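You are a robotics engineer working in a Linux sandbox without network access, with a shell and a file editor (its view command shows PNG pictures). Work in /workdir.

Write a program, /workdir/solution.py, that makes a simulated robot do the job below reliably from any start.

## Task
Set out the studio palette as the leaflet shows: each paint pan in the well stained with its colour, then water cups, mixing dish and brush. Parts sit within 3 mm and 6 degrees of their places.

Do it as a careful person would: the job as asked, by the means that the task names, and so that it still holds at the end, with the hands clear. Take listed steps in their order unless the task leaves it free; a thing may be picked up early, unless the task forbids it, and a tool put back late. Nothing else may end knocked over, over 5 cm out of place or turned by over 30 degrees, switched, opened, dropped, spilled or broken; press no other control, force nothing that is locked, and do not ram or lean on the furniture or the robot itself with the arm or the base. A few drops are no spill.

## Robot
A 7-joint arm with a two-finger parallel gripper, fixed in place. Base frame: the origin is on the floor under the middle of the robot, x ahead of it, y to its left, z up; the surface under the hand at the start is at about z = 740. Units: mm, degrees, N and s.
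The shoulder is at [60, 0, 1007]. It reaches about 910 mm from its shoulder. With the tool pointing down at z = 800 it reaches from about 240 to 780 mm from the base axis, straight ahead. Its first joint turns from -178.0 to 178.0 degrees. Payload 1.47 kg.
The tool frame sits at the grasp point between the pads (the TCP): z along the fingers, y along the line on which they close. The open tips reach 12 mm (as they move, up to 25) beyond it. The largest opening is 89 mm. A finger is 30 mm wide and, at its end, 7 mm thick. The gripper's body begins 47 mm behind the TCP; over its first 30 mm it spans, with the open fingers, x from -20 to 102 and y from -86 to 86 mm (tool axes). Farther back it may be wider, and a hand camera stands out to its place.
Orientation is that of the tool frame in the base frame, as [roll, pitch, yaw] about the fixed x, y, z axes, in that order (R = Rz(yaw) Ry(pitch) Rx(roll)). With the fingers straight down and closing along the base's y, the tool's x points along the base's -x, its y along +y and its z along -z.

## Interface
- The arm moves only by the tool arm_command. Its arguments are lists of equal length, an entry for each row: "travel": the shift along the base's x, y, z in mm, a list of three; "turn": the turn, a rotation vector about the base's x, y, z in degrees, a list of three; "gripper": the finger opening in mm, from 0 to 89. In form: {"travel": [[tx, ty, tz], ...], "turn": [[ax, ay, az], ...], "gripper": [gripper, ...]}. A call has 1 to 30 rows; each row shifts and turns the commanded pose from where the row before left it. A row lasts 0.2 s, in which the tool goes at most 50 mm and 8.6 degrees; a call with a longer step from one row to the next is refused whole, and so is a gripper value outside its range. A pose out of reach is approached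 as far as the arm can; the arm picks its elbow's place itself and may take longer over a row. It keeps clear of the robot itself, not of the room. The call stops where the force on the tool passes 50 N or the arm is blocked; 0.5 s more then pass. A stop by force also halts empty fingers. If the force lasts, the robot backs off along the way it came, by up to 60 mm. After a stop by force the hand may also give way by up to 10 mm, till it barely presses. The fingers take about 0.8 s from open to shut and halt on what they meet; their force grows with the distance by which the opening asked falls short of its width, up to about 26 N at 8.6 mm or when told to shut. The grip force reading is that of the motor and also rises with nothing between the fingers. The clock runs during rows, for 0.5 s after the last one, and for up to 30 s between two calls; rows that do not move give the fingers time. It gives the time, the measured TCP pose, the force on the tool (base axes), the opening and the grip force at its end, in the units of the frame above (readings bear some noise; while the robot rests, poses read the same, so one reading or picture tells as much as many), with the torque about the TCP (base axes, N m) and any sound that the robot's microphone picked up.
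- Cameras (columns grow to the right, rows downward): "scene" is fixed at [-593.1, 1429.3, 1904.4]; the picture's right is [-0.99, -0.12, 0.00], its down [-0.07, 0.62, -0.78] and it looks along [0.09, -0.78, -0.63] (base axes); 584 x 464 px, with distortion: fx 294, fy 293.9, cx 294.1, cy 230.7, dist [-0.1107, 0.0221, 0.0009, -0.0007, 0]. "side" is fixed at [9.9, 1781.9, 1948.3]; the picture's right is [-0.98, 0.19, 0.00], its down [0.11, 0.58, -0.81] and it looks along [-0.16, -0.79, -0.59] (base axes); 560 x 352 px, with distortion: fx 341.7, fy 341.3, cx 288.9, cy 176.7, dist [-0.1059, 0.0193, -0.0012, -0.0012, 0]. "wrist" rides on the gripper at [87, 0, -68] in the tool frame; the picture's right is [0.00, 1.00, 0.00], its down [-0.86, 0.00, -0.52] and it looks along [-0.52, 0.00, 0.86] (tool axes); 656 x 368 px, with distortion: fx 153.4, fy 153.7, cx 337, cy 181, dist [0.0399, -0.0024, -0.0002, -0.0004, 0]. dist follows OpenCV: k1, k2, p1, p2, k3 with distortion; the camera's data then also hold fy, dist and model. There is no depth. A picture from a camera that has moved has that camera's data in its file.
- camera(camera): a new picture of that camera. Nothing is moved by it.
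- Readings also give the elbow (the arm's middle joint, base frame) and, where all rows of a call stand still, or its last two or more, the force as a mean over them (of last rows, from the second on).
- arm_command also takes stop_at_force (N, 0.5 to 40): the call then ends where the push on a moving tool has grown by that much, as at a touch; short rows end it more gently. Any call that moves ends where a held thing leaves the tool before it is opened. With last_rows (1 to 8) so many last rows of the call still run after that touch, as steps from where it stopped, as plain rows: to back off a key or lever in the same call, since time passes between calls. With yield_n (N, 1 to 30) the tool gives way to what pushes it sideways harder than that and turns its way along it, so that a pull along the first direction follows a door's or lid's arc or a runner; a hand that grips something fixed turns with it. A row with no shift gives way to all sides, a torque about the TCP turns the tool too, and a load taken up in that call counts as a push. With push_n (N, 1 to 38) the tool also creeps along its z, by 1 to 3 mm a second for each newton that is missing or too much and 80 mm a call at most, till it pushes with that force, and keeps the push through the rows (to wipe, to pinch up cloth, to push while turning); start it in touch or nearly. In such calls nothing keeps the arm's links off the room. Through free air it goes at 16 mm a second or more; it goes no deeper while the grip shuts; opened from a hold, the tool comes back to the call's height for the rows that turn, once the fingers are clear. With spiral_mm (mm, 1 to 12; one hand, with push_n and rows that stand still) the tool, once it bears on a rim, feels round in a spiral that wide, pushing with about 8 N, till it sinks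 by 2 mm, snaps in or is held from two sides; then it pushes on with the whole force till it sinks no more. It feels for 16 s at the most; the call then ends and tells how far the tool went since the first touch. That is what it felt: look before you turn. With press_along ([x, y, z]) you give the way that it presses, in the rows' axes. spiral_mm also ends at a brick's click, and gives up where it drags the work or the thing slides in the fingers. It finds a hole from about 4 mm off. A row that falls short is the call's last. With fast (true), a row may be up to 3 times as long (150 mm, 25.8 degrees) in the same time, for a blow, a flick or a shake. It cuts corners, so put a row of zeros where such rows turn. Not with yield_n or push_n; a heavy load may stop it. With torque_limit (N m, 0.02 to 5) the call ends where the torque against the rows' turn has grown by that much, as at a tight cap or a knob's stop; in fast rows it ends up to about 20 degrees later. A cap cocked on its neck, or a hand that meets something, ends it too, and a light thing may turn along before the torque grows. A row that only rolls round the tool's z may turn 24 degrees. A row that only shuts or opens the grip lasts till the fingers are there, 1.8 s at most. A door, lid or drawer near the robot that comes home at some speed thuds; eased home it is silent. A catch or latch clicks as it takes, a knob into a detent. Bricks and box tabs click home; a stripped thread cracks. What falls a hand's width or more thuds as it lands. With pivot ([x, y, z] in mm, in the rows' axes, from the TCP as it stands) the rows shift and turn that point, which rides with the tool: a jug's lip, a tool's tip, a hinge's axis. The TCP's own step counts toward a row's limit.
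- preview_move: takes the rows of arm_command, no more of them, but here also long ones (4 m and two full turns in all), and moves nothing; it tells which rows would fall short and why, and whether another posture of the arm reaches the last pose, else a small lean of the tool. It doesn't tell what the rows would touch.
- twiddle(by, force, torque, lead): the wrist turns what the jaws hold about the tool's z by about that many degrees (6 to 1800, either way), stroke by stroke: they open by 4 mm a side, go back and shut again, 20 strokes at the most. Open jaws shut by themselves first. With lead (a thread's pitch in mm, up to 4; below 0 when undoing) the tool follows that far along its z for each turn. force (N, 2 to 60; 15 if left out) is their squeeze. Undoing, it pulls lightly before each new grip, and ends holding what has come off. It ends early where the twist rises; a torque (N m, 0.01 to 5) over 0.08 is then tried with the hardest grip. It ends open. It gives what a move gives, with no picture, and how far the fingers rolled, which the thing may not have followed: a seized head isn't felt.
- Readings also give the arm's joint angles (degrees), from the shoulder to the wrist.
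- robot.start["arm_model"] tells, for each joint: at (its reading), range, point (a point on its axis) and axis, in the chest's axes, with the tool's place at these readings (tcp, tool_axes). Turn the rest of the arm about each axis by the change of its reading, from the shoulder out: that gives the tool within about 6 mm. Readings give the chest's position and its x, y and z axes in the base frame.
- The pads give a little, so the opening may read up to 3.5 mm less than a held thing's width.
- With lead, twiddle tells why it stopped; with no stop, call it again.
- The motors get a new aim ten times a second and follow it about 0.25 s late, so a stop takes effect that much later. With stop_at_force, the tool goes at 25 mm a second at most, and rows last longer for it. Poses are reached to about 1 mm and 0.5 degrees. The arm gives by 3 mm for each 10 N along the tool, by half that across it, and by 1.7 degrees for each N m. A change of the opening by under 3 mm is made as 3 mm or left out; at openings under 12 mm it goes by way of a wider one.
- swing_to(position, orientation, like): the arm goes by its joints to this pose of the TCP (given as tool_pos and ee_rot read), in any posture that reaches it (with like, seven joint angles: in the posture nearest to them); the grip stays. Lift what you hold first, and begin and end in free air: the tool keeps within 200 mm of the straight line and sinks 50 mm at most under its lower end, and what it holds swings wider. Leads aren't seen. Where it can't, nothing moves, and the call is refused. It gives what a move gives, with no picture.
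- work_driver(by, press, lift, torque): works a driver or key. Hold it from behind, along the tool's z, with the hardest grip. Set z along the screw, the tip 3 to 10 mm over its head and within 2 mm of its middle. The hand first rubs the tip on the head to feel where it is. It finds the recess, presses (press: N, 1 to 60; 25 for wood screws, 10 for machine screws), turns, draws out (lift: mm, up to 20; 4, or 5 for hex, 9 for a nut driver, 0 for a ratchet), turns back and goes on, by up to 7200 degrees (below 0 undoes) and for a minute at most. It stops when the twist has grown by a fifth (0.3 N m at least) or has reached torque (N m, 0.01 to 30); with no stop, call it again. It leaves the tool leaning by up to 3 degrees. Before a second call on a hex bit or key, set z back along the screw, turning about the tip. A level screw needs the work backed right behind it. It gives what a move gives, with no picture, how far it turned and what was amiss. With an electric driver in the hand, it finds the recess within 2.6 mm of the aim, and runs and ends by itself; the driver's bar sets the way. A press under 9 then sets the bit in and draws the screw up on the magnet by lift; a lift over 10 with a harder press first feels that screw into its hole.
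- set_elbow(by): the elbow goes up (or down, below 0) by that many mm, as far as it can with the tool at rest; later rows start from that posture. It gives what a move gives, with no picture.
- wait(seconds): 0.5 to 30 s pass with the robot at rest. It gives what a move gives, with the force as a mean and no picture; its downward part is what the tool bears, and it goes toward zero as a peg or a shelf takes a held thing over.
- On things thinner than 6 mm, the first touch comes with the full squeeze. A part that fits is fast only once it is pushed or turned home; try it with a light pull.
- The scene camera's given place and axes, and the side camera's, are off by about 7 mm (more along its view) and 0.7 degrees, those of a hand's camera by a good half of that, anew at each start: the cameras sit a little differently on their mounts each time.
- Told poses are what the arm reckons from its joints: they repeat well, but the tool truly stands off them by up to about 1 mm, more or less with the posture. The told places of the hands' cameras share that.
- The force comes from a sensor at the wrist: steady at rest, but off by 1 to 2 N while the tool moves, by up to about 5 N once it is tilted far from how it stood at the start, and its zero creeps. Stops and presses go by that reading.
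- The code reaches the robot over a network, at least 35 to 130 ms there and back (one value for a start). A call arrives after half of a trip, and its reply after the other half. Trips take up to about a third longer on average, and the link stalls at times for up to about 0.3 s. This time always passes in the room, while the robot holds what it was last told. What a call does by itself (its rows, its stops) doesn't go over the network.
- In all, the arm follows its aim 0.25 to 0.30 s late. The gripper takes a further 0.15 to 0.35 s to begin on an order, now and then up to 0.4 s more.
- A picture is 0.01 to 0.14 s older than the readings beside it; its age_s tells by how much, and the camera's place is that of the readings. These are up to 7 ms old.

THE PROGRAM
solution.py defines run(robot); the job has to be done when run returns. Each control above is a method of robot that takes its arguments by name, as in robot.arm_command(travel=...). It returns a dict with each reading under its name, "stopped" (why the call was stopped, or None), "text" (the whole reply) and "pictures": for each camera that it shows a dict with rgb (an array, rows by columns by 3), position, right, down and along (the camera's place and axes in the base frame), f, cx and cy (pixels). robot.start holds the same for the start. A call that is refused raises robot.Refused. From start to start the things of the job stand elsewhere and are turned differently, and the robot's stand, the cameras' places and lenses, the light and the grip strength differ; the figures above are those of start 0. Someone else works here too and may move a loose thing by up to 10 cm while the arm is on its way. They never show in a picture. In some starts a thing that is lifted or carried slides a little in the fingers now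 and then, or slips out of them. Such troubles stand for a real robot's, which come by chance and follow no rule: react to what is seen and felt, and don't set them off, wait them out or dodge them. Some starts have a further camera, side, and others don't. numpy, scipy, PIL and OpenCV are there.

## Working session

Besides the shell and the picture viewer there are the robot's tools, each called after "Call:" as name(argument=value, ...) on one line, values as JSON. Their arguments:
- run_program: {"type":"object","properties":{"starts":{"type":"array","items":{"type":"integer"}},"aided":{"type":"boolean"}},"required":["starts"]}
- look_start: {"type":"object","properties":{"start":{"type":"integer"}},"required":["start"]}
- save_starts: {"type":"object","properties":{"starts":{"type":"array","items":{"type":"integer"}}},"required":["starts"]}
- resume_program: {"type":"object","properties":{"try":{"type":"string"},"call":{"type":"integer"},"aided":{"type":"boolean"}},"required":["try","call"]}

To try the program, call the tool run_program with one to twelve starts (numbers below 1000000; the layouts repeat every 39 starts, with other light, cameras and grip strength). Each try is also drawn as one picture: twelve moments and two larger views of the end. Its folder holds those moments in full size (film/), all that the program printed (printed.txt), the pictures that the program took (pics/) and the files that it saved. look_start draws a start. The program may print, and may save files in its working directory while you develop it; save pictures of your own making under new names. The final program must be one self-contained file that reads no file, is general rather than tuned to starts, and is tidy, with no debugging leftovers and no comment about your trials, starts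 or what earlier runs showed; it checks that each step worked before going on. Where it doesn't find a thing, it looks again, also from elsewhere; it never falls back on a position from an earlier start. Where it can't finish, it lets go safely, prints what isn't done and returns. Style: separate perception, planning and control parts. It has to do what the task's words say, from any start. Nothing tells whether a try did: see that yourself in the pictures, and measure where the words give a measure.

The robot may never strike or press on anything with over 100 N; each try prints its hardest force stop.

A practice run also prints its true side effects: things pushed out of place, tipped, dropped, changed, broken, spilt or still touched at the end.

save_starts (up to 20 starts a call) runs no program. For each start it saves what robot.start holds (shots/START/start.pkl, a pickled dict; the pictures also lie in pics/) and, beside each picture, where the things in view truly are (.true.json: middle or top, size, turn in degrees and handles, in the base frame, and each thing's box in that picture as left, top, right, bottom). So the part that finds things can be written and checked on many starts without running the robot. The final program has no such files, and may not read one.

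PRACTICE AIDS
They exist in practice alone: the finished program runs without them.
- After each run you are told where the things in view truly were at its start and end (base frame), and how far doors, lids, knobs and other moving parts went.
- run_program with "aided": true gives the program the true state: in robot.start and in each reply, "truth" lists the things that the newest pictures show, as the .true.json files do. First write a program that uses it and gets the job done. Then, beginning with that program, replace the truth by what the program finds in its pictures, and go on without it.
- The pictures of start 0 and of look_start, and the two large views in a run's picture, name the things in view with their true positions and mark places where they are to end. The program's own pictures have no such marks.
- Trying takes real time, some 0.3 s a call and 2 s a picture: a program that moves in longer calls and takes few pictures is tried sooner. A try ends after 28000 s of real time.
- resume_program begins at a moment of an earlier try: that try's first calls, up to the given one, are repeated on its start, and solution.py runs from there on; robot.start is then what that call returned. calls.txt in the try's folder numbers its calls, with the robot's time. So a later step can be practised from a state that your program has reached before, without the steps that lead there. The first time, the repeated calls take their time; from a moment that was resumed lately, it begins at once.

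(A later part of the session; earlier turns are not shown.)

View /workdir/view/a.png

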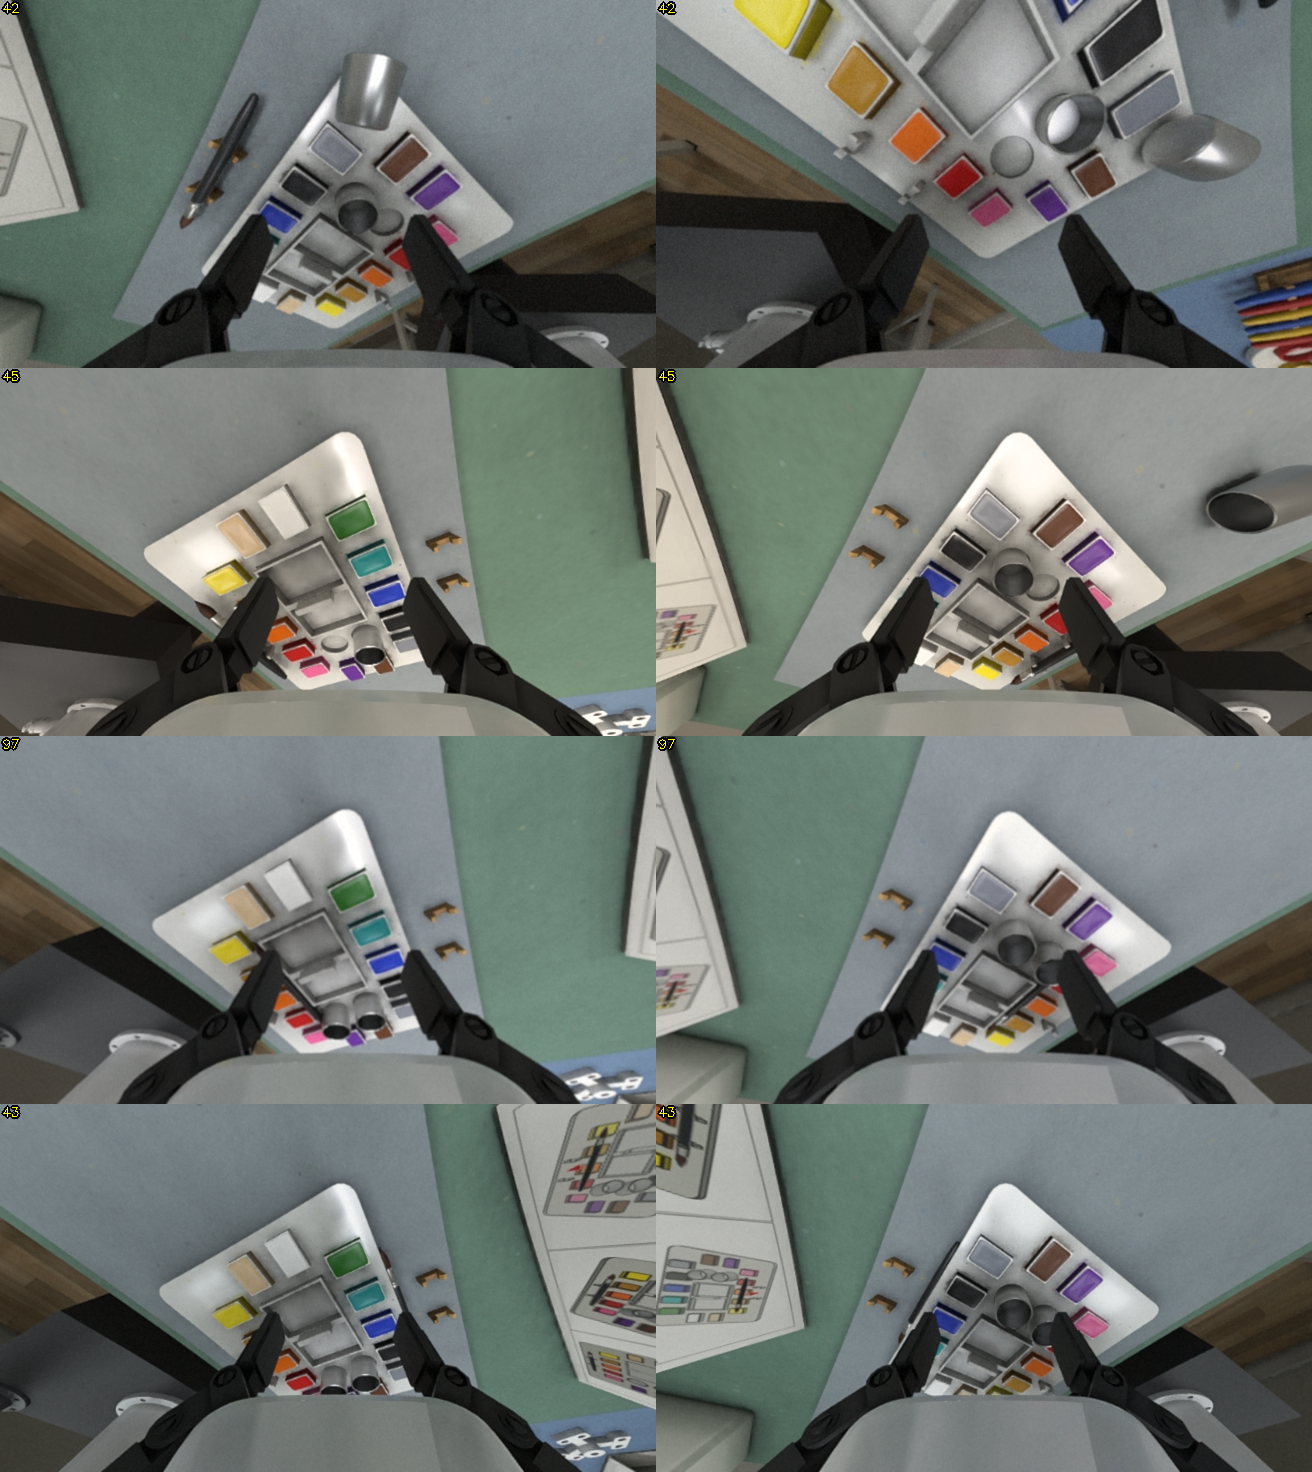

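```bash
cd /workdir && wc -l src/*.py && cat src/70_job.py
```

```text
    91 src/00_head.py
    87 src/10_shapes.py
   199 src/15_solids.py
   294 src/20_view.py
   148 src/25_ground.py
   457 src/30_parts.py
   142 src/40_kinematics.py
   208 src/50_grips.py
   151 src/60_arm.py
    80 src/65_hand.py
   437 src/70_job.py
  2294 total
# =============================================================================
# The job
# =============================================================================

TOLERANCE = np.array([2.1, 3.0, 5.5])
ATTEMPTS, SURVEYS = 10, 8


class Job:
    """Finds the things and sets them out one by one."""

    def __init__(self, robot):
        self.robot = robot
        self.arm = Arm(robot)
        self.hand = Hand(self.arm)
        self.kinematics = self.arm.kinematics
        self.ground = None
        self.parts, self.placed, self.dropped = {}, set(), set()
        self.cradle, self.fixtures = [], []
        self.surveys = 0

    # Looking ---------------------------------------------------------------

    def others(self, *names):
        return [part for name, part in self.parts.items() if name not in names]

    def room(self, name=None):
        """The room for handling the named part, or for moving about among all of them."""
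        return Room(self.ground, self.others(name), self.cradle + self.fixtures, 14.0 * bool(self.dropped))

    def look_at(self, room, point, distance, heading, lean):
        """A picture of a point, from as near to the wished side as the arm and the room allow."""
        if self.hand.held is None:
            self.arm.grip = OPEN
        changes = sorted(itertools.product((0, -25, 25, -50, 50, -90, 90), (0, 12, -12, 25, -25, 40), (0, 0.35)),
                         key=lambda change: np.abs(change) @ (0.5, 1, 30))
        inward, tries = unit((self.kinematics.shoulder - point) * (1, 1, 0)), 0
        for aside, more, back in changes:
            tool = viewpoint(point + inward * back * distance, distance, heading + aside, lean + more, room.cruise)
            if tries < 3 and room.is_open(tool, OPEN) and self.kinematics.posture(tool) is not None:
                tries += 1
                if self.arm.travel(tool, room):
                    return [self.arm.look()]
        return []

    def spot_the_palette(self):
        """A picture that shows the palette and its rough pose; the hand turns about to find it."""
        arm, start = self.arm, self.arm.raised(self.arm.tool, TABLE_GUESS + 300)
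        for angle in (None, 0, 35, -35, 70, -70, 105, -105):
            if angle is not None and not arm.swing(pose(turn(Z * angle) @ (420, 0, start[2, 3]), hand_axes(angle, 15))):
                continue
            view = arm.look()
            palette, score = spot_palette(view)
            if score > 0.45:
                palette, share = calibrate([view], palette, arm.mount)
                if share > 0.5:
                    return view, palette
        raise Trouble("the palette is not in sight")

    def find_palette(self):
        """Measures the palette and the camera's mount from several sides and by a light touch."""
        arm = self.arm
        view, palette = self.spot_the_palette()
        views, room = [view], Room(Ground(palette))
        for distance, aside, lean in ((230, 0, 20), (190, 60, 35), (170, 110, 0), (190, -50, 30),
                                      (160, -110, -5), (150, 0, 50), (150, -60, -15)):
            views += self.look_at(room, palette[:3, 3], distance, self.kinematics.azimuth(palette[:3, 3]) + aside, lean)
            palette, share = calibrate(views, palette, arm.mount)
        if share < 0.5:
            raise Trouble("the palette could not be measured")
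        spots = [carry(palette, (x, -90, tip_reach(0))) for x in (-130, 130)]
        spot = min(spots, key=lambda s: abs(np.linalg.norm(s[:2]) - 480))
        touch = pose(spot, hand_axes(self.kinematics.azimuth(spot)))
        arm.grip = 0.0
        if arm.travel(shifted(touch, Z * 8), room) and not arm.feel(shifted(touch, -Z * 4), 1.0, 2):
            arm.follow([arm.aim])
            if abs(arm.tool[2, 3] - spot[2]) < 3.5:
                palette = calibrate(views, shifted(palette, Z * (arm.tool[2, 3] - spot[2])), arm.mount, True)[0]
        arm.move(shifted(arm.aim, Z * 40))
        self.ground = Ground(palette)
        return views

    def palette_in(self, view, hidden=()):
        """The palette's pose as a close picture shows it, or None; notes it if the palette has slid."""
        view = view.without(hidden)
        palette, share = palette_nearby(view, self.ground.palette, self.placed)
        if share < 0.65:
            rival = palette_nearby(view, self.ground.palette, self.placed, far=True)
            palette, share = rival if rival[1] > share + 0.1 else (palette, share)
        if share < 0.5:
            return None
        if np.abs(difference(self.ground.palette, palette) * (1, 1, 0, 0, 0, 2)).max() > 1:
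            self.lay_palette(self.ground.on_the_mat(palette))
        return palette

    def lay_palette(self, palette):
        self.ground.lay_palette(palette, self.placed)
        self.parts.update({name: at_home(name, palette) for name in self.placed})

    def find_palette_again(self):
        """Looks from high above for a palette that is not where it was."""
        centre = self.ground.palette[:3, 3]
        for aside in (0, 50, -50):
            for view in self.look_at(self.room(), centre, 260, self.kinematics.azimuth(centre) + aside, 10):
                rough = spot_palette(view, centre[2])[0]
                palette, share = palette_nearby(view, rough, self.placed, far=True)
                if share > 0.5:
                    return self.lay_palette(self.ground.on_the_mat(palette))
        raise Trouble("the palette is not in sight")

    def survey(self, views=()):
        """Looks all round the palette, each time from other sides, and takes stock of the loose parts."""
        palette, room, views = self.ground.palette, self.room(), list(views)
        twist = (0, 40, -40)[self.surveys % 3]
        for x, y, aside, lean in SURVEY:
            point = carry(palette, (x, y, 0))
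            views += self.look_at(room, point, 190, self.kinematics.azimuth(point) + aside + twist, lean)
        self.ground = Ground(palette, views)
        earlier, self.parts = self.parts, {}
        self.lay_palette(palette)
        self.take_stock(views, self.surveys > 0)
        self.find_cups(views, [earlier[cup] for cup in CUPS if cup in earlier])
        for name, part in earlier.items():
            if name not in self.parts and distinct([part], self.others()):
                self.parts[name] = part
        self.surveys += 1
        self.note_cradle()

    def take_stock(self, views, thorough):
        """Finds dish, brush and pans in pictures of the whole mat."""
        ground = self.ground
        low, high = ground.surroundings()
        for name, box in (("mixing dish", (low + 30, high - 30)), ("brush", ((-80, 110), (80, 180))),
                          ("brush", (low + 30, high - 30))):
            if name not in self.parts:
                found = candidates(name, views, ground, *box, self.others())
                self.parts.update({name: part for part in found if part.score > SURE[part.shape]})
        missing = [name for name in PAN_WELLS if name not in self.parts]
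        if missing:
            fits = search([PAINTED_PAN, WHITE_PAN], views, ground, low, high, thorough)
            self.parts.update(name_pans(fits, missing, views, ground, self.others()))

    def find_cups(self, views, earlier):
        """A cup shows little from afar, so each likely spot is looked at closely."""
        missing = [name for name in CUPS if name not in self.parts]
        if not missing:
            return
        likely = candidates(CUPS[0], views, self.ground, *self.ground.surroundings(), self.others(), 6, self.surveys > 0)
        for guess in distinct(earlier + likely):
            if missing and distinct([guess], self.others()):
                cup = self.look_closely(missing[0], guess)[0]
                if cup and distinct([cup], self.others()):
                    self.parts[missing.pop(0)] = cup

    def note_cradle(self):
        """A brush that lies above the mat is on its cradle, which stays behind."""
        brush = self.parts.get("brush")
        if brush and not self.cradle and not self.ground.is_on_palette(brush.centre):
            if brush.centre[2] - self.ground.height(brush.centre) > BRUSH_RADIUS + 5:
                axes = pose(brush.centre, turn(Z * bearing(brush.pose[:3, 2])))
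                self.cradle = [carry(axes, corners((x - 5, -14, -10), (x + 5, 14, 6))) for x in (-FORK_X, FORK_X)]

    def inspect(self, part, distance=135):
        """Close pictures of a part from two sides, or three if it does not lie flat."""
        room, heading = self.room(), self.kinematics.azimuth(part.centre)
        sides = [(heading + aside, 0) for aside in (-50, 50)]
        if part.shape is not BRUSH and part.tilt > 135:
            sides = [(heading + aside, -10) for aside in (-75, 0, 75)]
        elif part.shape is not BRUSH and part.tilt > 45:
            axis = heading + wrap(bearing(part.pose[:3, 2]) - heading, 180)
            sign = -1 if axis > heading else 1
            sides = [(axis + sign * aside, lean) for aside, lean in ((15, -8), (90, 20), (165, -8))]
        elif distance > 135 or (part.shape is not BRUSH and part.tilt > 6):
            sides = [(heading + aside, lean) for aside, lean in ((-85, 0), (0, 15), (85, 0))]
        if self.kinematics.spin(self.arm.tool) > 0:
            sides.reverse()
        distance += 0.6 * (part.shape.radius - 25)
        return [view for side in sides for view in self.look_at(room, part.centre, distance, *side)]

    def nearby(self, name, views, point, reach, count=1):
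        spot = self.ground.local(point)[:2]
        return views and candidates(name, views, self.ground, spot - reach, spot + reach, self.others(name), count)

    def look_closely(self, name, guess):
        """The named part if it lies about as guessed, or None, and close pictures of the spot."""
        views = self.inspect(guess)
        part = confirmed(name, guess, views, self.ground) if views else None
        if part and abs(part.tilt - guess.tilt) < 30:
            return part, views
        for other in self.nearby(name, views, guess.centre, 16):
            views = self.inspect(other) + views
            return confirmed(name, other, views, self.ground), views
        return None, views

    def seek(self, name, guess):
        """The same for a part that may have been moved, or have bounced, some way off."""
        part, views = self.look_closely(name, guess)
        for distance in () if part else (200, 240):
            views = self.inspect(Part(PAINTED_PAN, pose(guess.centre)), distance)
            for other in self.nearby(name, views, guess.centre, 128, 3):
                part, views = self.look_closely(name, other)
                if part:
                    return part, views
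        return part, views

    def find(self, name):
        """Where the named part is now, and close pictures of it; looks ever more widely."""
        for again in (False, True, True):
            if again and self.surveys < SURVEYS:
                self.survey()
            if name in self.parts:
                part, views = self.seek(name, self.parts[name])
                if part:
                    self.parts[name] = part = Part(part.shape, levelled(part), part.score)
                    return part, views
                del self.parts[name]
        raise Lost("it was not found")

    def aligned(self, views, hidden=()):
        """Those of the pictures that show the palette, freed by it of the arm's small errors."""
        seen = [(view, self.palette_in(view, hidden)) for view in views]
        return [view.aligned(palette, self.ground.palette) for view, palette in seen if palette is not None]

    def sits_right(self, name, views):
        """Whether aligned pictures show the named part seated in its place; a cup may have jammed aslant."""
        palette, shape = self.ground.palette, SHAPES[name]
        views = [view.without(self.others(name)) for view in views] if shape is DISH else views
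        part = fit_part(shape, palette @ HOMES[name], views, LEVEL)
        if len(views) > 1:
            askew = fit_part(shape, palette @ HOMES[name], views)
            if shape is CUP and askew.tilt > 3.2 and askew.score > 1.15 * part.score:
                return False
            part = askew if askew.score > 1.25 * part.score else part
        least = SURE[shape] * (0.6 if shape is CUP else 0.7)
        return part.score > least and (off_home(name, part, palette) < TOLERANCE).all()

    def is_home(self, name, views):
        """Whether a part that has just been seen or let go is in its place."""
        part = self.parts[name]
        return ((off_home(name, part, self.ground.palette) < TOLERANCE + (3, 2, 3)).all()
                and self.sits_right(name, self.aligned(views, [part])))

    # Handling --------------------------------------------------------------

    def pick(self, name, part, views, aside=False):
        """Picks a part up by the best plan that the arm can carry out, after a last look."""
        arm, room = self.arm, self.room(name)
        for plan in Planner(self.kinematics, room).plans(name, part, aside):
            tool = part.pose @ plan.grip
            arm.grip = plan.width + plan.slack
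            if not arm.travel(backed(tool, HOVER), room, [backed(tool, HOVER / 2), tool, shifted(tool, Z * 40)]):
                continue
            view = arm.look()
            last = fit_part(part.shape, part.pose, [view], LEVEL)
            if last.score < 0.5 * part.score or np.linalg.norm(last.centre - part.centre) > 3:
                raise Trouble("the part has moved")
            part = fit_part(part.shape, part.pose, [view, view, *views[:3]], (2, 2, 0.1, 0.1, 0.1, 3))
            self.hand.take(part, plan.grip, plan.width)
            return plan
        return None

    def carry_to(self, name, tool, height):
        """Brings the held part to a height above a pose of the hand."""
        arrived = self.arm.travel(shifted(tool, Z * height), self.room(name), [tool])
        self.hand.check_hold()
        if not arrived:
            raise Trouble("the place is out of reach")

    def line_up(self, name, home, height):
        """Holds the part so high over its place; gives the hand's pose that will seat it."""
        arm, hand = self.arm, self.hand
        for _ in range(4):
            over = shifted(self.ground.palette @ home @ inverse(hand.held), Z * height)
            if np.abs(difference(arm.aim, over)).max() > 12:
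                self.carry_to(name, shifted(over, -Z * height), height)
            view = hand.look()
            hand.check_hold()
            palette = self.palette_in(view, [hand.part()])
            if palette is None:
                self.find_palette_again()
                continue
            seated = self.ground.on_the_mat(palette) @ home @ inverse(hand.held)
            change = np.abs(difference(arm.aim, shifted(seated, Z * height))).max()
            if change <= 12:
                arm.move(shifted(seated, Z * height))
            if change < 3:
                return seated
        raise Trouble("the part could not be lined up")

    def put_home(self, name, plan):
        """Lines the held part up over its place, lowers it in and lets go."""
        arm, hand = self.arm, self.hand
        height = WELL_DEPTH + 8
        for attempt in range(3):
            seated = self.line_up(name, plan.home, height)
            short = hand.lower(seated)
            if short > 4.2 and attempt == 2 and hand.shape is not BRUSH:
                short = hand.jiggle(seated)
            hand.check_hold()
            if short < 4.2:
                self.parts[name] = hand.let_go(Z)
                return
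            arm.move(shifted(seated, Z * height))
        raise Trouble("the part does not go in")

    def set_down(self, name, tool):
        """Sets the held part down on the mat, for a new grip."""
        arm, hand = self.arm, self.hand
        self.carry_to(name, tool, 30)
        arm.feel(shifted(tool, -Z * 5), 1.5, 3, 12)
        if arm.tool[2, 3] - tool[2, 3] > 9 and hand.is_holding():
            self.fixtures.append(hand.part().centre + corners((-35, -35, -10), (35, 35, 5)))
            raise Trouble("something lies on that spot")
        part = hand.let_go(-arm.tool[:3, 2])
        self.parts[name] = Part(part.shape, self.as_it_falls(part))

    def as_it_falls(self, part):
        """The pose in which a part that is let go will probably come to lie."""
        rotation = part.pose[:3, :3]
        if part.shape is not BRUSH and part.tilt < 45:
            rotation = Rotation.align_vectors([Z], [rotation[:, 2]])[0].as_matrix() @ rotation
        return pose((*part.centre[:2], self.ground.rest_heights(part.shape, rotation[None], part.centre[None])[0, 0]),
                    rotation)

    def free_the_hand(self, name):
        """After a mishap: sets down what the fingers still hold and notes where the part may be."""
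        arm, hand = self.arm, self.hand
        if hand.held is None:
            return
        if hand.is_holding():
            ends = Planner(self.kinematics, self.room(name)).set_downs(hand.part(), inverse(hand.held), hand.width)
            for cost, tool, _ in sorted(ends, key=lambda end: end[0])[:3]:
                with contextlib.suppress(Trouble):
                    if cost < np.inf and hand.is_holding():
                        return self.set_down(name, tool)
        if hand.is_holding():
            arm.feel(shifted(arm.tool, -Z * 150), 3, 3)
        part = hand.let_go(Z)
        self.parts[name] = Part(part.shape, self.as_it_falls(part))
        self.dropped.add(name)

    def loose_near(self, part, name):
        """The gaps between a part and the loose ones other than the named."""
        points = np.vstack(part.pieces())[::3, None, :2]
        return {other: np.linalg.norm(points - np.vstack(loose.pieces())[::3, :2], axis=2).min()
                for other, loose in self.parts.items() if other != name and other not in self.placed}

    def clear_the_way(self, name, part, gap):
        """Moves aside the nearest loose thing within a gap of a part; tells whether there was one."""
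        gaps = self.loose_near(part, name)
        for other in sorted((other for other in gaps if gaps[other] < gap), key=gaps.get)[:2]:
            try:
                plan = self.pick(other, *self.find(other), aside=True)
                if plan:
                    self.set_down(other, plan.release)
                    return True
            except Lost:
                continue
            finally:
                self.free_the_hand(other)
        return False

    def bring_home(self, name):
        """One go at a part; tells whether it is then in its place."""
        self.clear_the_way(name, at_home(name, self.ground.palette), 12)
        part, views = self.find(name)
        if self.is_home(name, views):
            return True
        plan = self.pick(name, part, views)
        if plan is None:
            if not self.clear_the_way(name, part, 55):
                raise Trouble("there is no way to grip it")
        elif plan.home is None:
            self.set_down(name, plan.release)
        else:
            self.put_home(name, plan)
            return self.is_home(name, [self.arm.look()])
        return False

    def set_out(self, name):
        """Brings one part to its place, in as many goes as that takes."""
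        self.placed.discard(name)
        self.lay_palette(self.ground.palette)
        for _ in range(ATTEMPTS):
            try:
                if self.bring_home(name):
                    self.placed.add(name)
                    self.dropped.discard(name)
                    return self.lay_palette(self.ground.palette)
            except Lost:
                return
            except Trouble:
                self.free_the_hand(name)

    def doubtful(self):
        """Those placed parts that pictures of the whole palette do not show in their places."""
        palette, room = self.ground.palette, self.room()
        views = []
        for x, y, aside in ((-70, -50, -50), (-70, 50, 50), (70, 50, -50), (70, -50, 50)):
            point = carry(palette, (x, y, 0))
            views += self.look_at(room, point, 160, self.kinematics.azimuth(point) + aside, 5)
        if len(self.aligned(views)) < 2:
            self.find_palette_again()
        views = self.aligned(views)
        return [name for name in HOMES if name in self.placed and not self.sits_right(
            name, best_views(views, self.parts[name].centre, 3, SHAPES[name] is CUP))]

    def work(self):
        self.survey(self.find_palette())
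        if len(self.parts) < len(HOMES):
            self.survey()
        for stage in STAGES:
            for name in stage:
                self.set_out(name)
            for name in self.doubtful() + [name for name in stage if name not in self.placed]:
                self.set_out(name)

    def withdraw(self):
        self.arm.move(self.arm.raised(self.arm.aim, TABLE_GUESS + 150))
        self.arm.set_grip(OPEN)


# Points of the palette's frame to look at: x, y, the camera's turn from outward and the hand's lean.
SURVEY = ((-170, -130, 0, 15), (-350, -130, -40, 15), (-350, 0, 40, 10), (-330, 150, -30, 15), (-170, 150, 30, 25),
          (0, 150, -20, 30), (170, 150, 40, 25), (220, 120, -70, 10), (350, 150, 0, 15), (340, 110, 70, 5),
          (370, 0, -40, 10), (210, 0, 30, 10), (350, -140, 40, 15), (180, -140, -30, 15), (0, -150, 20, 15))


def run(robot):
    job = Job(robot)
    try:
        job.work()
    except Trouble as trouble:
        print(f"Stopped: {trouble}.")
    job.withdraw()
    undone = [name + " pan" * (name in PAN_WELLS) for name in HOMES if name not in job.placed]
    print("Not set out: " + ", ".join(undone) + "." if undone else "The palette is set out.")
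```

```bash
cd /workdir && cat src/50_grips.py
```

```text
# =============================================================================
# Planning: room, grips and places
# =============================================================================

# How much wider than a part the fingers open round it: as a rule, and where room is short.
SLACK, SNUG = 9.0, 5.0


class Room:
    """What the hand has to keep clear of: the ground and the parts that lie about."""

    def __init__(self, ground, parts=(), blocks=(), headroom=0.0):
        self.ground = ground
        self.cruise = max([ground.palette[2, 3] + 38 + headroom,
                           *(piece[:, 2].max() + 10 for part in parts for piece in part.pieces())])
        self.hub = ground.palette[:3, 3] + Z * 100
        self.heights = np.maximum(ground.floor, ground.tall)
        for points in [*blocks, *(piece for part in parts for piece in part.pieces())]:
            block = ground.paint(np.full_like(self.heights, TABLE_LEVEL), points, ground.local(points)[:, 2].max())
            np.maximum(self.heights, block, self.heights)
        self.snug, self.tight, self.wide = (
            cv2.dilate(self.heights, cv2.getStructuringElement(cv2.MORPH_ELLIPSE, (n, n))) for n in (3, 5, 13))

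    def clearance(self, tool, opening, heights):
        points = carry(tool, hand_points(round(opening)))
        return float((points[:, 2] - self.ground.height(points, heights)).min())

    def is_open(self, tool, opening):
        return self.clearance(tool, opening, self.wide) > 6

    def risk(self, tool, width, way, slack=SLACK):
        """How close the hand comes to things when it leaves a grip along a way; inf if it touches."""
        heights, least = (self.tight, 1.2) if slack == SLACK else (self.snug, 0.7)
        for where, opening in ((tool, width + slack), (tool, width), (shifted(tool, way * 12), width + slack)):
            if self.clearance(where, opening, heights) < least:
                return np.inf
        return float(np.clip((1.2 - self.clearance(tool, width + slack, self.wide)) / 3, 0, 1.5))

    def pulled_in(self, tool):
        """A pose brought forward from the tall things, so that the hand can turn freely."""
        excess = max(0.0, self.ground.local(tool[:3, 3])[1] - 20)
        return shifted(tool, -excess * self.ground.frame[:3, 1])

    def free_spots(self, radius):
        """Points of the mat with nothing within a radius, and how much room each has."""
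        free = cv2.distanceTransform((self.heights == MAT_LEVEL).astype(np.uint8), cv2.DIST_L2, 5)
        spots = level_grid(self.ground.frame, self.ground.mat_low, self.ground.mat_high, MAT_LEVEL, 15)
        spots = spots.reshape(-1, 3)
        space = self.ground.height(spots, free) - self.ground.frame[2, 3]
        enough = space >= min(radius, space.max())
        return spots[enough], space[enough]


# For each kind: middles of grips along its z, and how far past them the fingertips may reach, with costs.
GRIPS = {"pan": ((0.0,), ((3.0, 0.0), (-1.0, 0.3), (-5.0, 0.7))),
         "cup": ((0.0,), ((6.0, 0.0), (-2.0, 0.1), (2.5, 0.8))),
         "dish": ((8.0,), ((3.5, 0.0), (1.0, 0.4), (-1.5, 0.8))),
         "brush": ((0.0, -22.0, 22.0, -44.0), ((6.0, 0.0), (3.5, 0.4), (1.5, 1.5)))}
# The tilt from which each kind of part, let go, surely falls on its foot.
RIGHTING = {"pan": 31.0, "cup": 21.0, "dish": 1.0, "brush": 1.0}

Plan = collections.namedtuple("Plan", "cost grip width slack release home")


def levelled(part):
    """A part's pose; a round one is turned about its axis till its y is level."""
    if not part.shape.is_round or part.tilt < 2:
        return part.pose
    return part.pose @ pose(rotation=turn(Z * bearing(-part.pose[2, :3])))


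def pad_area(shape, grip, width):
    """About how much of a pad (in square mm) bears on a box."""
    pad = level_grid(pose(rotation=turn(X * 90)), (-10.5, 0), (11, 15), 0, 1.0) + Z * (tip_reach(width) - 14.5)
    return (np.abs(carry(grip, pad)) < shape.half).all(-1).sum()


def grips(part, cramped=False):
    """Ways to hold a part: cost, the tool's pose in the part's frame and the width held.

    Where it is cramped, a pan may also be held off its middle or by its very top.
    """
    shape, kind = part.shape, part.shape.kind
    if shape.is_round:
        closings = [(way, 2 * shape.half[0]) for way in ring(1, 0, 24)[0]]
    else:
        widths = list(zip((X, Y, Z), PAN_SIZE)) if kind == "pan" else [(X, TAB_SIZE[0])]
        closings = [(side * way, width) for way, width in widths for side in (-1, 1)]
    middles, depths = GRIPS[kind]
    offsets = (0.0,)
    if cramped and kind == "pan":
        offsets, depths = (0.0, -7.0, 7.0, -14.0, 14.0), (*depths, (-2.7, 0.8), (-9.0, 1.2))
    for (closing, width), pitch in itertools.product(closings, range(-180, 180, 15)):
        along = turn(closing * pitch) @ (X if closing[2] else -Z)
        axes = np.array([np.cross(closing, along), closing, along]).T
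        lean = angle_between(part.pose[:3, :3] @ along, -Z)
        if lean > 62 or abs(part.pose[2, :3] @ closing) > 0.7:
            continue
        for middle, (depth, cost), offset in itertools.product(middles, depths, offsets):
            grip = pose(Z * middle + along * (depth - tip_reach(width)) + axes[:, 0] * offset, axes)
            if kind == "pan":
                holds = pad_area(shape, grip, width) > (70 if cramped else 140)
            elif kind == "dish":
                holds = lowest_point(grip, width) > shape.rings[0, 0, 2] + 0.7
            else:
                holds = depth > 0 or abs(along[2]) > 0.7
            if holds:
                yield cost + (lean / 25) ** 2 + width / 60 + abs(middle - middles[0] + offset) / 12, grip, width


class Planner:
    """Chooses how to grip a part and where to take it."""

    def __init__(self, kinematics, room):
        self.kinematics, self.room = kinematics, room

    def _awkwardness(self, tool):
        return (abs(self.kinematics.spin(tool)) / 150) ** 4

    def _in_reach(self, tool, **wrist):
        poses = tool, backed(tool, 35), shifted(tool, Z * 50)
        return all(self.kinematics.posture(t, **wrist) is not None for t in poses)

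    def homings(self, name, grip, width):
        """The hand's poses that put a part in its place, with their costs."""
        palette = self.room.ground.palette
        for angle in range(0, 360, 15 if SHAPES[name].is_round else 180):
            home = HOMES[name] @ pose(rotation=turn(Z * angle))
            tool = palette @ home @ grip
            lean = angle_between(tool[:3, 2], -Z)
            if lean < 31:
                outward = unit(home[:3, 3] * (1, 1, 0)) @ (home @ grip)[:3, 0]
                yield ((lean / 20) ** 2 + self._awkwardness(tool) + 0.3 * outward
                       + self.room.risk(tool, width, Z)), tool, home

    def _set_down_spots(self, part):
        spots, space = self.room.free_spots(part.shape.radius + 22)
        reach = np.linalg.norm((spots - self.kinematics.shoulder)[:, :2], axis=1)
        cost = (np.abs(reach - 480) / 80) ** 2 - np.minimum(space, 70) / 15 \
            + np.linalg.norm(spots - part.centre, axis=1) / 250
        chosen = []
        for spot in spots[np.argsort(cost)]:
            if len(chosen) < 3 and all(np.linalg.norm(spot - other) > 60 for other in chosen):
                chosen.append(spot)
        return chosen

    def set_downs(self, part, grip, width, spots=None):
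        """The hand's poses that leave a part on the mat the right way up, or nearer to it."""
        shape, held = part.shape, inverse(grip)
        leans = []
        for lean in range(-20, 61, 5):
            tilt = angle_between(hand_axes(0, lean) @ held[:3, 2], Z)
            off = abs(tilt - 90) if shape is BRUSH else tilt
            if off <= RIGHTING[shape.kind] + 0.1:
                leans.append((off / 20 + (lean / 45) ** 2, lean))
            elif part.tilt > 135 and 80 < tilt < 106:
                leans.append((3 + abs(tilt - 90) / 20 + (lean / 45) ** 2 + width / -20, lean))
        for rank, spot in enumerate(spots or self._set_down_spots(part)):
            for (cost, lean), aside in itertools.product(sorted(leans)[:3], (0, -40, 40, -65, 65, -90, 90)):
                rotation = hand_axes(self.kinematics.azimuth(spot) + aside, lean) @ held[:3, :3]
                yield self._on_the_mat(shape, spot, rotation, grip, width, cost + rank / 3 + abs(aside) / 100)

    def shifts(self, part, grip, width, spots=None):
        """The hand's poses that leave a part as it lies, but where there is room and an easy reach."""
        for rank, spot in enumerate(spots or self._set_down_spots(part)):
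            for aside in (0, -40, 40):
                angle = self.kinematics.azimuth(spot) - self.kinematics.azimuth(part.centre) + aside
                rotation = turn(Z * angle) @ part.pose[:3, :3]
                yield self._on_the_mat(part.shape, spot, rotation, grip, width, rank / 3 + abs(aside) / 100)

    def _on_the_mat(self, shape, spot, rotation, grip, width, cost):
        tool = pose(spot - Z * (shape.skin @ rotation[2]).min(), rotation) @ grip
        return cost + self.room.risk(tool, width, -tool[:3, 2]), tool, None

    def _picks(self, part, slack):
        """The grips that there is room for, the best first."""
        picks = []
        for cost, grip, width in grips(part, slack < SLACK):
            tool = part.pose @ grip
            risk = self.room.risk(tool, width, -tool[:3, 2], slack)
            if risk < np.inf:
                picks.append((cost + risk + self._awkwardness(tool), grip, width))
        return sorted(picks, key=lambda pick: pick[0])

    def _best_plans(self, part, picks, slack, ends):
        """The few best plans that join a grip to one of its ends."""
        plans, tried = [], 0
        for cost, grip, width in picks:
            options = sorted((end for end in ends(grip, width) if end[0] < np.inf), key=lambda end: end[0])
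            if options and self._in_reach(part.pose @ grip, bend=-90):
                cost += 0 if self._in_reach(part.pose @ grip) else 2
                reached = (end for end in options if self._in_reach(end[1]))
                plans += [Plan(cost + more, grip, width, slack, tool, home)
                          for more, tool, home in itertools.islice(reached, 1)]
                tried += 1
            if tried >= 12:
                break
        return sorted(plans, key=lambda plan: plan.cost)[:4]

    def plans(self, name, part, aside=False):
        """Ways to take a part home, the best first, and then ways to set it down for a new grip."""
        spots = self._set_down_spots(part)
        for slack in (SLACK, SNUG):
            picks = self._picks(part, slack)
            for ends in (lambda grip, width: self.homings(name, grip, width),
                         lambda grip, width: self.set_downs(part, grip, width, spots),
                         lambda grip, width: self.shifts(part, grip, width, spots))[aside:]:
                yield from self._best_plans(part, picks, slack, ends)
```

```bash
cd /workdir && cat src/00_head.py src/10_shapes.py src/60_arm.py src/65_hand.py
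```

```text
"""Sets out the studio palette: paint pans, water cups, mixing dish and brush.

The file has five parts: geometry and the shapes of things, perception (the
wrist camera), planning (postures, grips, places), control (the arm) and the
job itself.  Lengths are in mm and angles in degrees; a pose is a 4 x 4 matrix.
"""
import collections
import contextlib
import copy
import functools
import itertools

import cv2
import numpy as np
from scipy.optimize import linear_sum_assignment
from scipy.spatial.transform import Rotation

# =============================================================================
# Geometry
# =============================================================================

X, Y, Z = np.eye(3)


def unit(v):
    v = np.asarray(v, float)
    return v / (np.linalg.norm(v, axis=-1, keepdims=True) + 1e-12)


def turn(vector):
    """Rotation matrix of a rotation vector in degrees."""
    return cv2.Rodrigues(np.radians(np.asarray(vector, float)))[0]


def turn_vector(matrix):
    return Rotation.from_matrix(matrix).as_rotvec(degrees=True)


def angle_between(a, b):
    return float(np.degrees(np.arccos(np.clip(unit(a) @ unit(b), -1, 1))))


def bearing(v):
    return float(np.degrees(np.arctan2(v[1], v[0])))


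def wrap(angle, period=360.0):
    return (angle + period / 2) % period - period / 2


def pose(position=(0, 0, 0), rotation=None):
    t = np.eye(4)
    t[:3, 3] = position
    if rotation is not None:
        t[:3, :3] = rotation
    return t


def inverse(t):
    return pose(-t[:3, 3] @ t[:3, :3], t[:3, :3].T)


def carry(t, points):
    """Points of a pose's own frame, given in the frame that the pose is told in."""
    return np.asarray(points, float) @ t[:3, :3].T + t[:3, 3]


def shifted(t, by):
    return pose(t[:3, 3] + by, t[:3, :3])


def nudged(t, step):
    """A pose shifted by step[:3] and turned by step[3:], in its own axes."""
    return t @ pose(step[:3], turn(step[3:6]))


def difference(a, b):
    """The step that nudges pose a to pose b."""
    d = inverse(a) @ b
    return np.r_[d[:3, 3], turn_vector(d[:3, :3])]


def hand_axes(heading, lean=0.0):
    """Tool axes pointing down, camera toward the heading, fingers leaning that way."""
    return turn(Z * heading) @ turn(-Y * lean) @ np.diag([1.0, -1.0, -1.0])


def corners(low, high):
    return np.array(list(itertools.product(*zip(low, high))), float)


# =============================================================================
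# The things, as the leaflet shows them
# =============================================================================

# The palette's frame lies in its top face: x to the right, y toward the back row.
TABLE_GUESS = 740.0
PALETTE_LOW, PALETTE_HIGH = np.array([-153.0, -132.0]), np.array([153.0, 103.0])
MAT_LEVEL, TABLE_LEVEL, WELL_DEPTH = -13.0, -24.0, 7.0
PLAY = 0.7
TALLEST = 300.0
MAT_GREY = 130.0

PAN_SIZE = np.array([26.0, 38.0, 16.0])
CUP_RADIUS, CUP_HEIGHT = 19.0, 34.0
DISH_SIZE = np.array([116.0, 80.0, 30.0])
TAB_SIZE = np.array([7.0, 42.0, 14.0])

# The pan wells in the leaflet's order: x, y, turn and the colour of each.
PAN_WELLS = {
    "grey": (92, 72, 0, (111, 116, 126)),
    "black": (46, 72, 0, (45, 46, 48)),
    "blue": (0, 72, 0, (41, 57, 158)),
    "teal": (-46, 72, 0, (34, 132, 137)),
    "green": (-92, 72, 0, (50, 108, 45)),
    "white": (-122, 23, 90, (199, 201, 202)),
    "beige": (-122, -23, 90, (177, 156, 125)),
    "purple": (122, -23, 90, (79, 42, 115)),
    "brown": (122, 23, 90, (80, 54, 42)),
    "yellow": (-92, -72, 0, (197, 185, 32)),
    "gold": (-46, -72, 0, (155, 113, 36)),
    "orange": (0, -72, 0, (187, 94, 27)),
    "red": (46, -72, 0, (161, 32, 31)),
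    "pink": (92, -72, 0, (181, 86, 128)),
}
CUP_WELLS = {"first cup": (64.0, 24.0), "second cup": (64.0, -24.0)}
DISH_WELL = (-30.0, 0.0)
BRUSH_RADIUS, CRADLE_HEIGHT = 5.4, 9.6
FORK_X, FORK_Y, FORK_SADDLE, FORK_TOP = 28.0, -114.7, 5.5, 15.0


def ring(radius, z, count):
    """Points of a level circle and their outward directions."""
    a = np.linspace(0, 2 * np.pi, count, endpoint=False)
    out = np.c_[np.cos(a), np.sin(a), np.zeros(count)]
    return out * radius + Z * z, out


def frame_line(width, length, z, spacing, share=0.8):
    """Points on the sides of a level rectangle and their outward directions."""
    points, out = [], []
    for across, along, half, run in ((X, Y, width / 2, length), (Y, X, length / 2, width)):
        steps = np.linspace(-0.5, 0.5, max(2, round(run * share / spacing) + 1)) * run * share
        for side in (-1, 1):
            points += [across * side * half + along * s + Z * z for s in steps]
            out += [across * side] * len(steps)
    return np.array(points), np.array(out)


def palette_edges():
    """The edges of the palette's top face: points, the way to their bright side and whose well they bound."""
    edges = {}
    for name, (x, y, angle, _) in PAN_WELLS.items():
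        width, length = (PAN_SIZE[1::-1] if angle else PAN_SIZE[:2]) + 2 * PLAY
        points, out = frame_line(width, length, 0, 6, 0.7)
        edges[name] = (points + (x, y, 0), out)
    for name, (x, y) in CUP_WELLS.items():
        points, out = ring(CUP_RADIUS + PLAY, 0, 20)
        edges[name] = (points + (x, y, 0), out)
    points, out = frame_line(*(DISH_SIZE[:2] + 2 * PLAY), 0, 6, 0.9)
    edges["mixing dish"] = (points + (*DISH_WELL, 0), out)
    points, out = frame_line(*(PALETTE_HIGH - PALETTE_LOW), 0, 7, 0.85)
    edges["palette"] = (points + (*(PALETTE_HIGH + PALETTE_LOW) / 2, 0), -out)
    points, bright = (np.vstack(column) for column in zip(*edges.values()))
    return points, bright, np.repeat(list(edges), [len(out) for _, out in edges.values()])


# The hand, in the tool's frame.
CAMERA_PLACE = np.array([87.0, 0.0, -68.0])
CAMERA_AXIS = unit([-0.52, 0.0, 0.86])
OPEN = 89.0


def tip_reach(opening):
    """How far the fingertips stand beyond the TCP; they swing on an arc."""
    return float(np.sqrt(52.0 ** 2 - (opening / 2 - 10.0) ** 2) - 26.6)


# =============================================================================
# Control
# =============================================================================


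# How far the arm may come to rest from where it is told to be.
STICKING = np.array([0.6, 0.6, 0.6, 0.35, 0.35, 0.35])


class Trouble(Exception):
    """A step did not work out; the job may try it again another way."""


class Lost(Trouble):
    """A part is nowhere to be seen."""


class Arm:
    """Moves the tool and keeps track of where it is told to be and where it is."""

    def __init__(self, robot):
        self.robot = robot
        self.kinematics = Kinematics(robot.start)
        self.mount = Mount(robot.start["pictures"]["wrist"], reading_pose(robot.start))
        self.grip = OPEN
        self.load = np.zeros((1, 3))
        self._note(robot.start)
        self.aim = self.tool

    def _note(self, reading):
        self.tool = reading_pose(reading)
        self.opening = float(reading["width"])
        self.joints = np.array(reading["joint angles"], float)
        self.force = np.array(reading["contact_force"], float)

    def _rows(self, poses):
        steps = list(zip([self.aim] + poses, poses))
        return {"travel": [(b[:3, 3] - a[:3, 3]).tolist() for a, b in steps],
                "turn": [turn_vector(b[:3, :3] @ a[:3, :3].T).tolist() for a, b in steps],
                "gripper": [float(self.grip)] * len(poses)}

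    def follow(self, poses, **options):
        """Runs through the poses; tells whether the last one was reached."""
        for first in range(0, len(poses), 30):
            rows = poses[first:first + 30]
            reading = self.robot.arm_command(**self._rows(rows), **options)
            self._note(reading)
            self.aim = nearest_on([self.aim] + rows, self.tool) if reading["stopped"] else rows[-1]
            off = difference(self.aim, self.tool)
            if not options:
                self.aim = nudged(self.aim, off - np.clip(off, -STICKING, STICKING))
            if reading["stopped"] or np.abs(off).max() > 5:
                return False
        return True

    def can_follow(self, poses):
        stride = len(poses) // 29 + 1
        poses = poses[::-1][::stride][::-1]
        try:
            return "would fall short" not in self.robot.preview_move(**self._rows(poses))["text"]
        except self.robot.Refused:
            return False

    def move(self, target, step=44.0, **options):
        return self.follow(between(self.aim, target, step), **options)

        self.grip = float(np.clip(opening, 0, OPEN))
        self.follow([self.aim])

    def swing(self, target):
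        """Goes by the joints into the elbow-up posture of a pose."""
        joints = self.kinematics.posture(target)
        if joints is None:
            return False
        angles = Rotation.from_matrix(target[:3, :3]).as_euler("xyz", degrees=True)
        try:
            reading = self.robot.swing_to(position=target[:3, 3].tolist(),
                                          orientation=angles.tolist(), like=joints.tolist())
        except self.robot.Refused:
            return False
        self._note(reading)
        there = np.linalg.norm(self.tool[:3, 3] - target[:3, 3]) < 3
        self.aim = target if there else self.tool
        return bool(there)

    def feel(self, target, step, force, slow=15.0):
        """Creeps to a pose, the last stretch in small steps; tells whether it got there without a touch."""
        back = self.aim[:3, 3] - target[:3, 3]
        if np.linalg.norm(back) < slow + 5:
            return self.move(target, step, stop_at_force=force)
        near = shifted(target, unit(back) * slow)
        return self.follow(between(self.aim, near, 5) + between(near, target, step), stop_at_force=force)

    def raised(self, tool, floor):
        """A pose lifted till the hand and what it holds are above a floor."""
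        lowest = min(lowest_point(tool, self.grip), carry(tool, self.load)[:, 2].min())
        return shifted(tool, Z * max(0.0, floor - lowest))

    def _through(self, waypoints):
        """Poses from the present aim through waypoints, without steps that lead nowhere."""
        poses = [self.aim]
        for waypoint in waypoints:
            if np.abs(difference(poses[-1], waypoint)).max() > 0.05:
                poses += between(poses[-1], waypoint, 48.0)
        return poses[1:]

    def _routes(self, target, room):
        """Ways up, across and down to a target: straight, or turning well away from tall things."""
        first, last = self.raised(self.aim, room.cruise), self.raised(target, room.cruise)
        for start, end in ((first, last), (room.pulled_in(first), room.pulled_in(last))):
            across = [self.raised(t, room.cruise) for t in self.kinematics.glide(start, end, self.joints)]
            if all(room.is_open(t, self.grip) for t in across[:-1]) or start is not first:
                yield self._through([first, start, *across, last, target]) or [target]

    def _glide(self, target, room, then):
        for poses in self._routes(target, room):
            if self.can_follow(poses + list(then)):
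                if not self.follow(poses):
                    raise Trouble("the arm was stopped on its way")
                return True
        return False

    def travel(self, target, room, then=()):
        """Goes to a target from which the further poses are in reach; tells whether it could.

        Where the straight way would cramp the arm, it first changes posture over the palette.
        """
        freedom = self.kinematics.freedom
        if freedom(self.joints) > 1 and self._glide(target, room, then) and freedom(self.joints) > 0.35:
            return True
        height = room.cruise + 55
        self.follow(self._through([self.raised(self.aim, room.cruise), room.pulled_in(self.raised(self.aim, height))]))
        for over in self._stopovers(target, room.hub):
            if self.swing(room.pulled_in(self.raised(over, height))) and self._glide(target, room, then):
                return True
        return self._glide(target, room, then)

    def _stopovers(self, target, hub):
        """Poses between a hub and a target: first turned as the target is, then plainly upright."""
        for upright, share in itertools.product((False, True), (0.5, 0.8, 0.0)):
            spot = hub + (target[:3, 3] - hub) * (share, share, 0)
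            heading = self.kinematics.azimuth(spot)
            twist = turn(Z * (heading - self.kinematics.azimuth(target[:3, 3])))
            yield pose(spot, hand_axes(heading) if upright else twist @ target[:3, :3])

    def look(self):
        picture = self.robot.camera(camera="wrist")["pictures"]["wrist"]
        return View(picture, self.tool, self.opening, self.mount)


class Hand:
    """Takes, carries and lets go of parts, checking each step."""

    def __init__(self, arm):
        self.arm = arm
        self.shape = self.held = None
        self.width = OPEN

    def part(self):
        """The part in the fingers."""
        return Part(self.shape, self.arm.tool @ self.held)

    def is_holding(self):
        return self.held is not None and abs(self.arm.opening - self.width + 1.5) < 4

    def check_hold(self):
        if not self.is_holding():
            raise Trouble("the part is not in the fingers")

    def take(self, part, grip, width):
        """From just behind a grip, goes round the part, shuts the fingers and lifts it."""
        arm, tool = self.arm, part.pose @ grip
        arm.move(backed(tool, HOVER - 6))
        if not arm.feel(tool, 2.5, 4, 10):
            arm.move(backed(tool, HOVER))
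            raise Trouble("the fingers met something")
        seen = inverse(arm.tool) @ part.pose
        arm.set_grip(max(0.0, width - 12))
        self.shape, self.width = part.shape, width
        self.held = pose(seen[:3, 3] * (1, 0, 1) + Y * inverse(grip)[1, 3], inverse(grip)[:3, :3])
        arm.load = carry(self.held, part.shape.skin)
        self.check_hold()
        arm.move(shifted(arm.aim, Z * 20), 10)
        self.check_hold()

    def look(self):
        """A picture, by which the part's pose in the fingers is brought up to date."""
        view, where = self.arm.look(), self.part().pose
        near = view.above(carry(where, Z * self.shape.half[2])) if self.shape.kind == "pan" else view
        firm = fit_part(self.shape, where, [near], HELD_FAST, (2, 1.5), view.tool)
        slid = fit_part(self.shape, where, [near], SLID, (8, 6, 4, 3, 2, 1.5), view.tool)
        best = slid if slid.score > 1.2 * firm.score + 0.05 else firm
        if best.score > 0.2:
            self.held = inverse(view.tool) @ best.pose
        return view

    def lower(self, seated):
        """Lowers the part to a pose of the hand; gives how far above that it came to bear.

        A part that stops with its bevel in the well's mouth is pushed on gently; a cup would jam, and is eased in.
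        """
        short = self._press(seated, 1.5, 4)
        if self.shape is CUP and 1.7 < short < WELL_DEPTH - 0.5:
            return self.jiggle(seated, 6, 2.5)
        return self._press(seated, 0.8, 9) if 2.5 < short < WELL_DEPTH - 0.5 else short

    def _press(self, seated, step, force):
        self.arm.feel(shifted(seated, -Z * 0.8), step, force)
        return self.arm.tool[2, 3] - seated[2, 3]

    def jiggle(self, seated, force=8, width=3.5):
        """Feels round for the well's mouth; gives how far the part then is above its seat."""
        self.arm.follow([self.arm.aim], push_n=force, spiral_mm=width, press_along=[0.0, 0.0, -1.0])
        self.arm.aim = self.arm.tool
        return self.arm.tool[2, 3] - seated[2, 3]

    def let_go(self, way):
        """Opens the fingers a little and draws back; gives the part as it was left."""
        arm, part = self.arm, self.part()
        arm.set_grip(self.width + SLACK)
        self.held, arm.load = None, np.zeros((1, 3))
        arm.move(shifted(arm.aim, way * 12), 6)
        arm.move(shifted(arm.aim, way * (HOVER - 12)))
        return part


HOVER = 34.0
HELD_FAST, SLID = (0.5, 0, 0.2, 0, 0.3, 0), (1.5, 0.3, 4, 0.5, 3, 0.5)
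```

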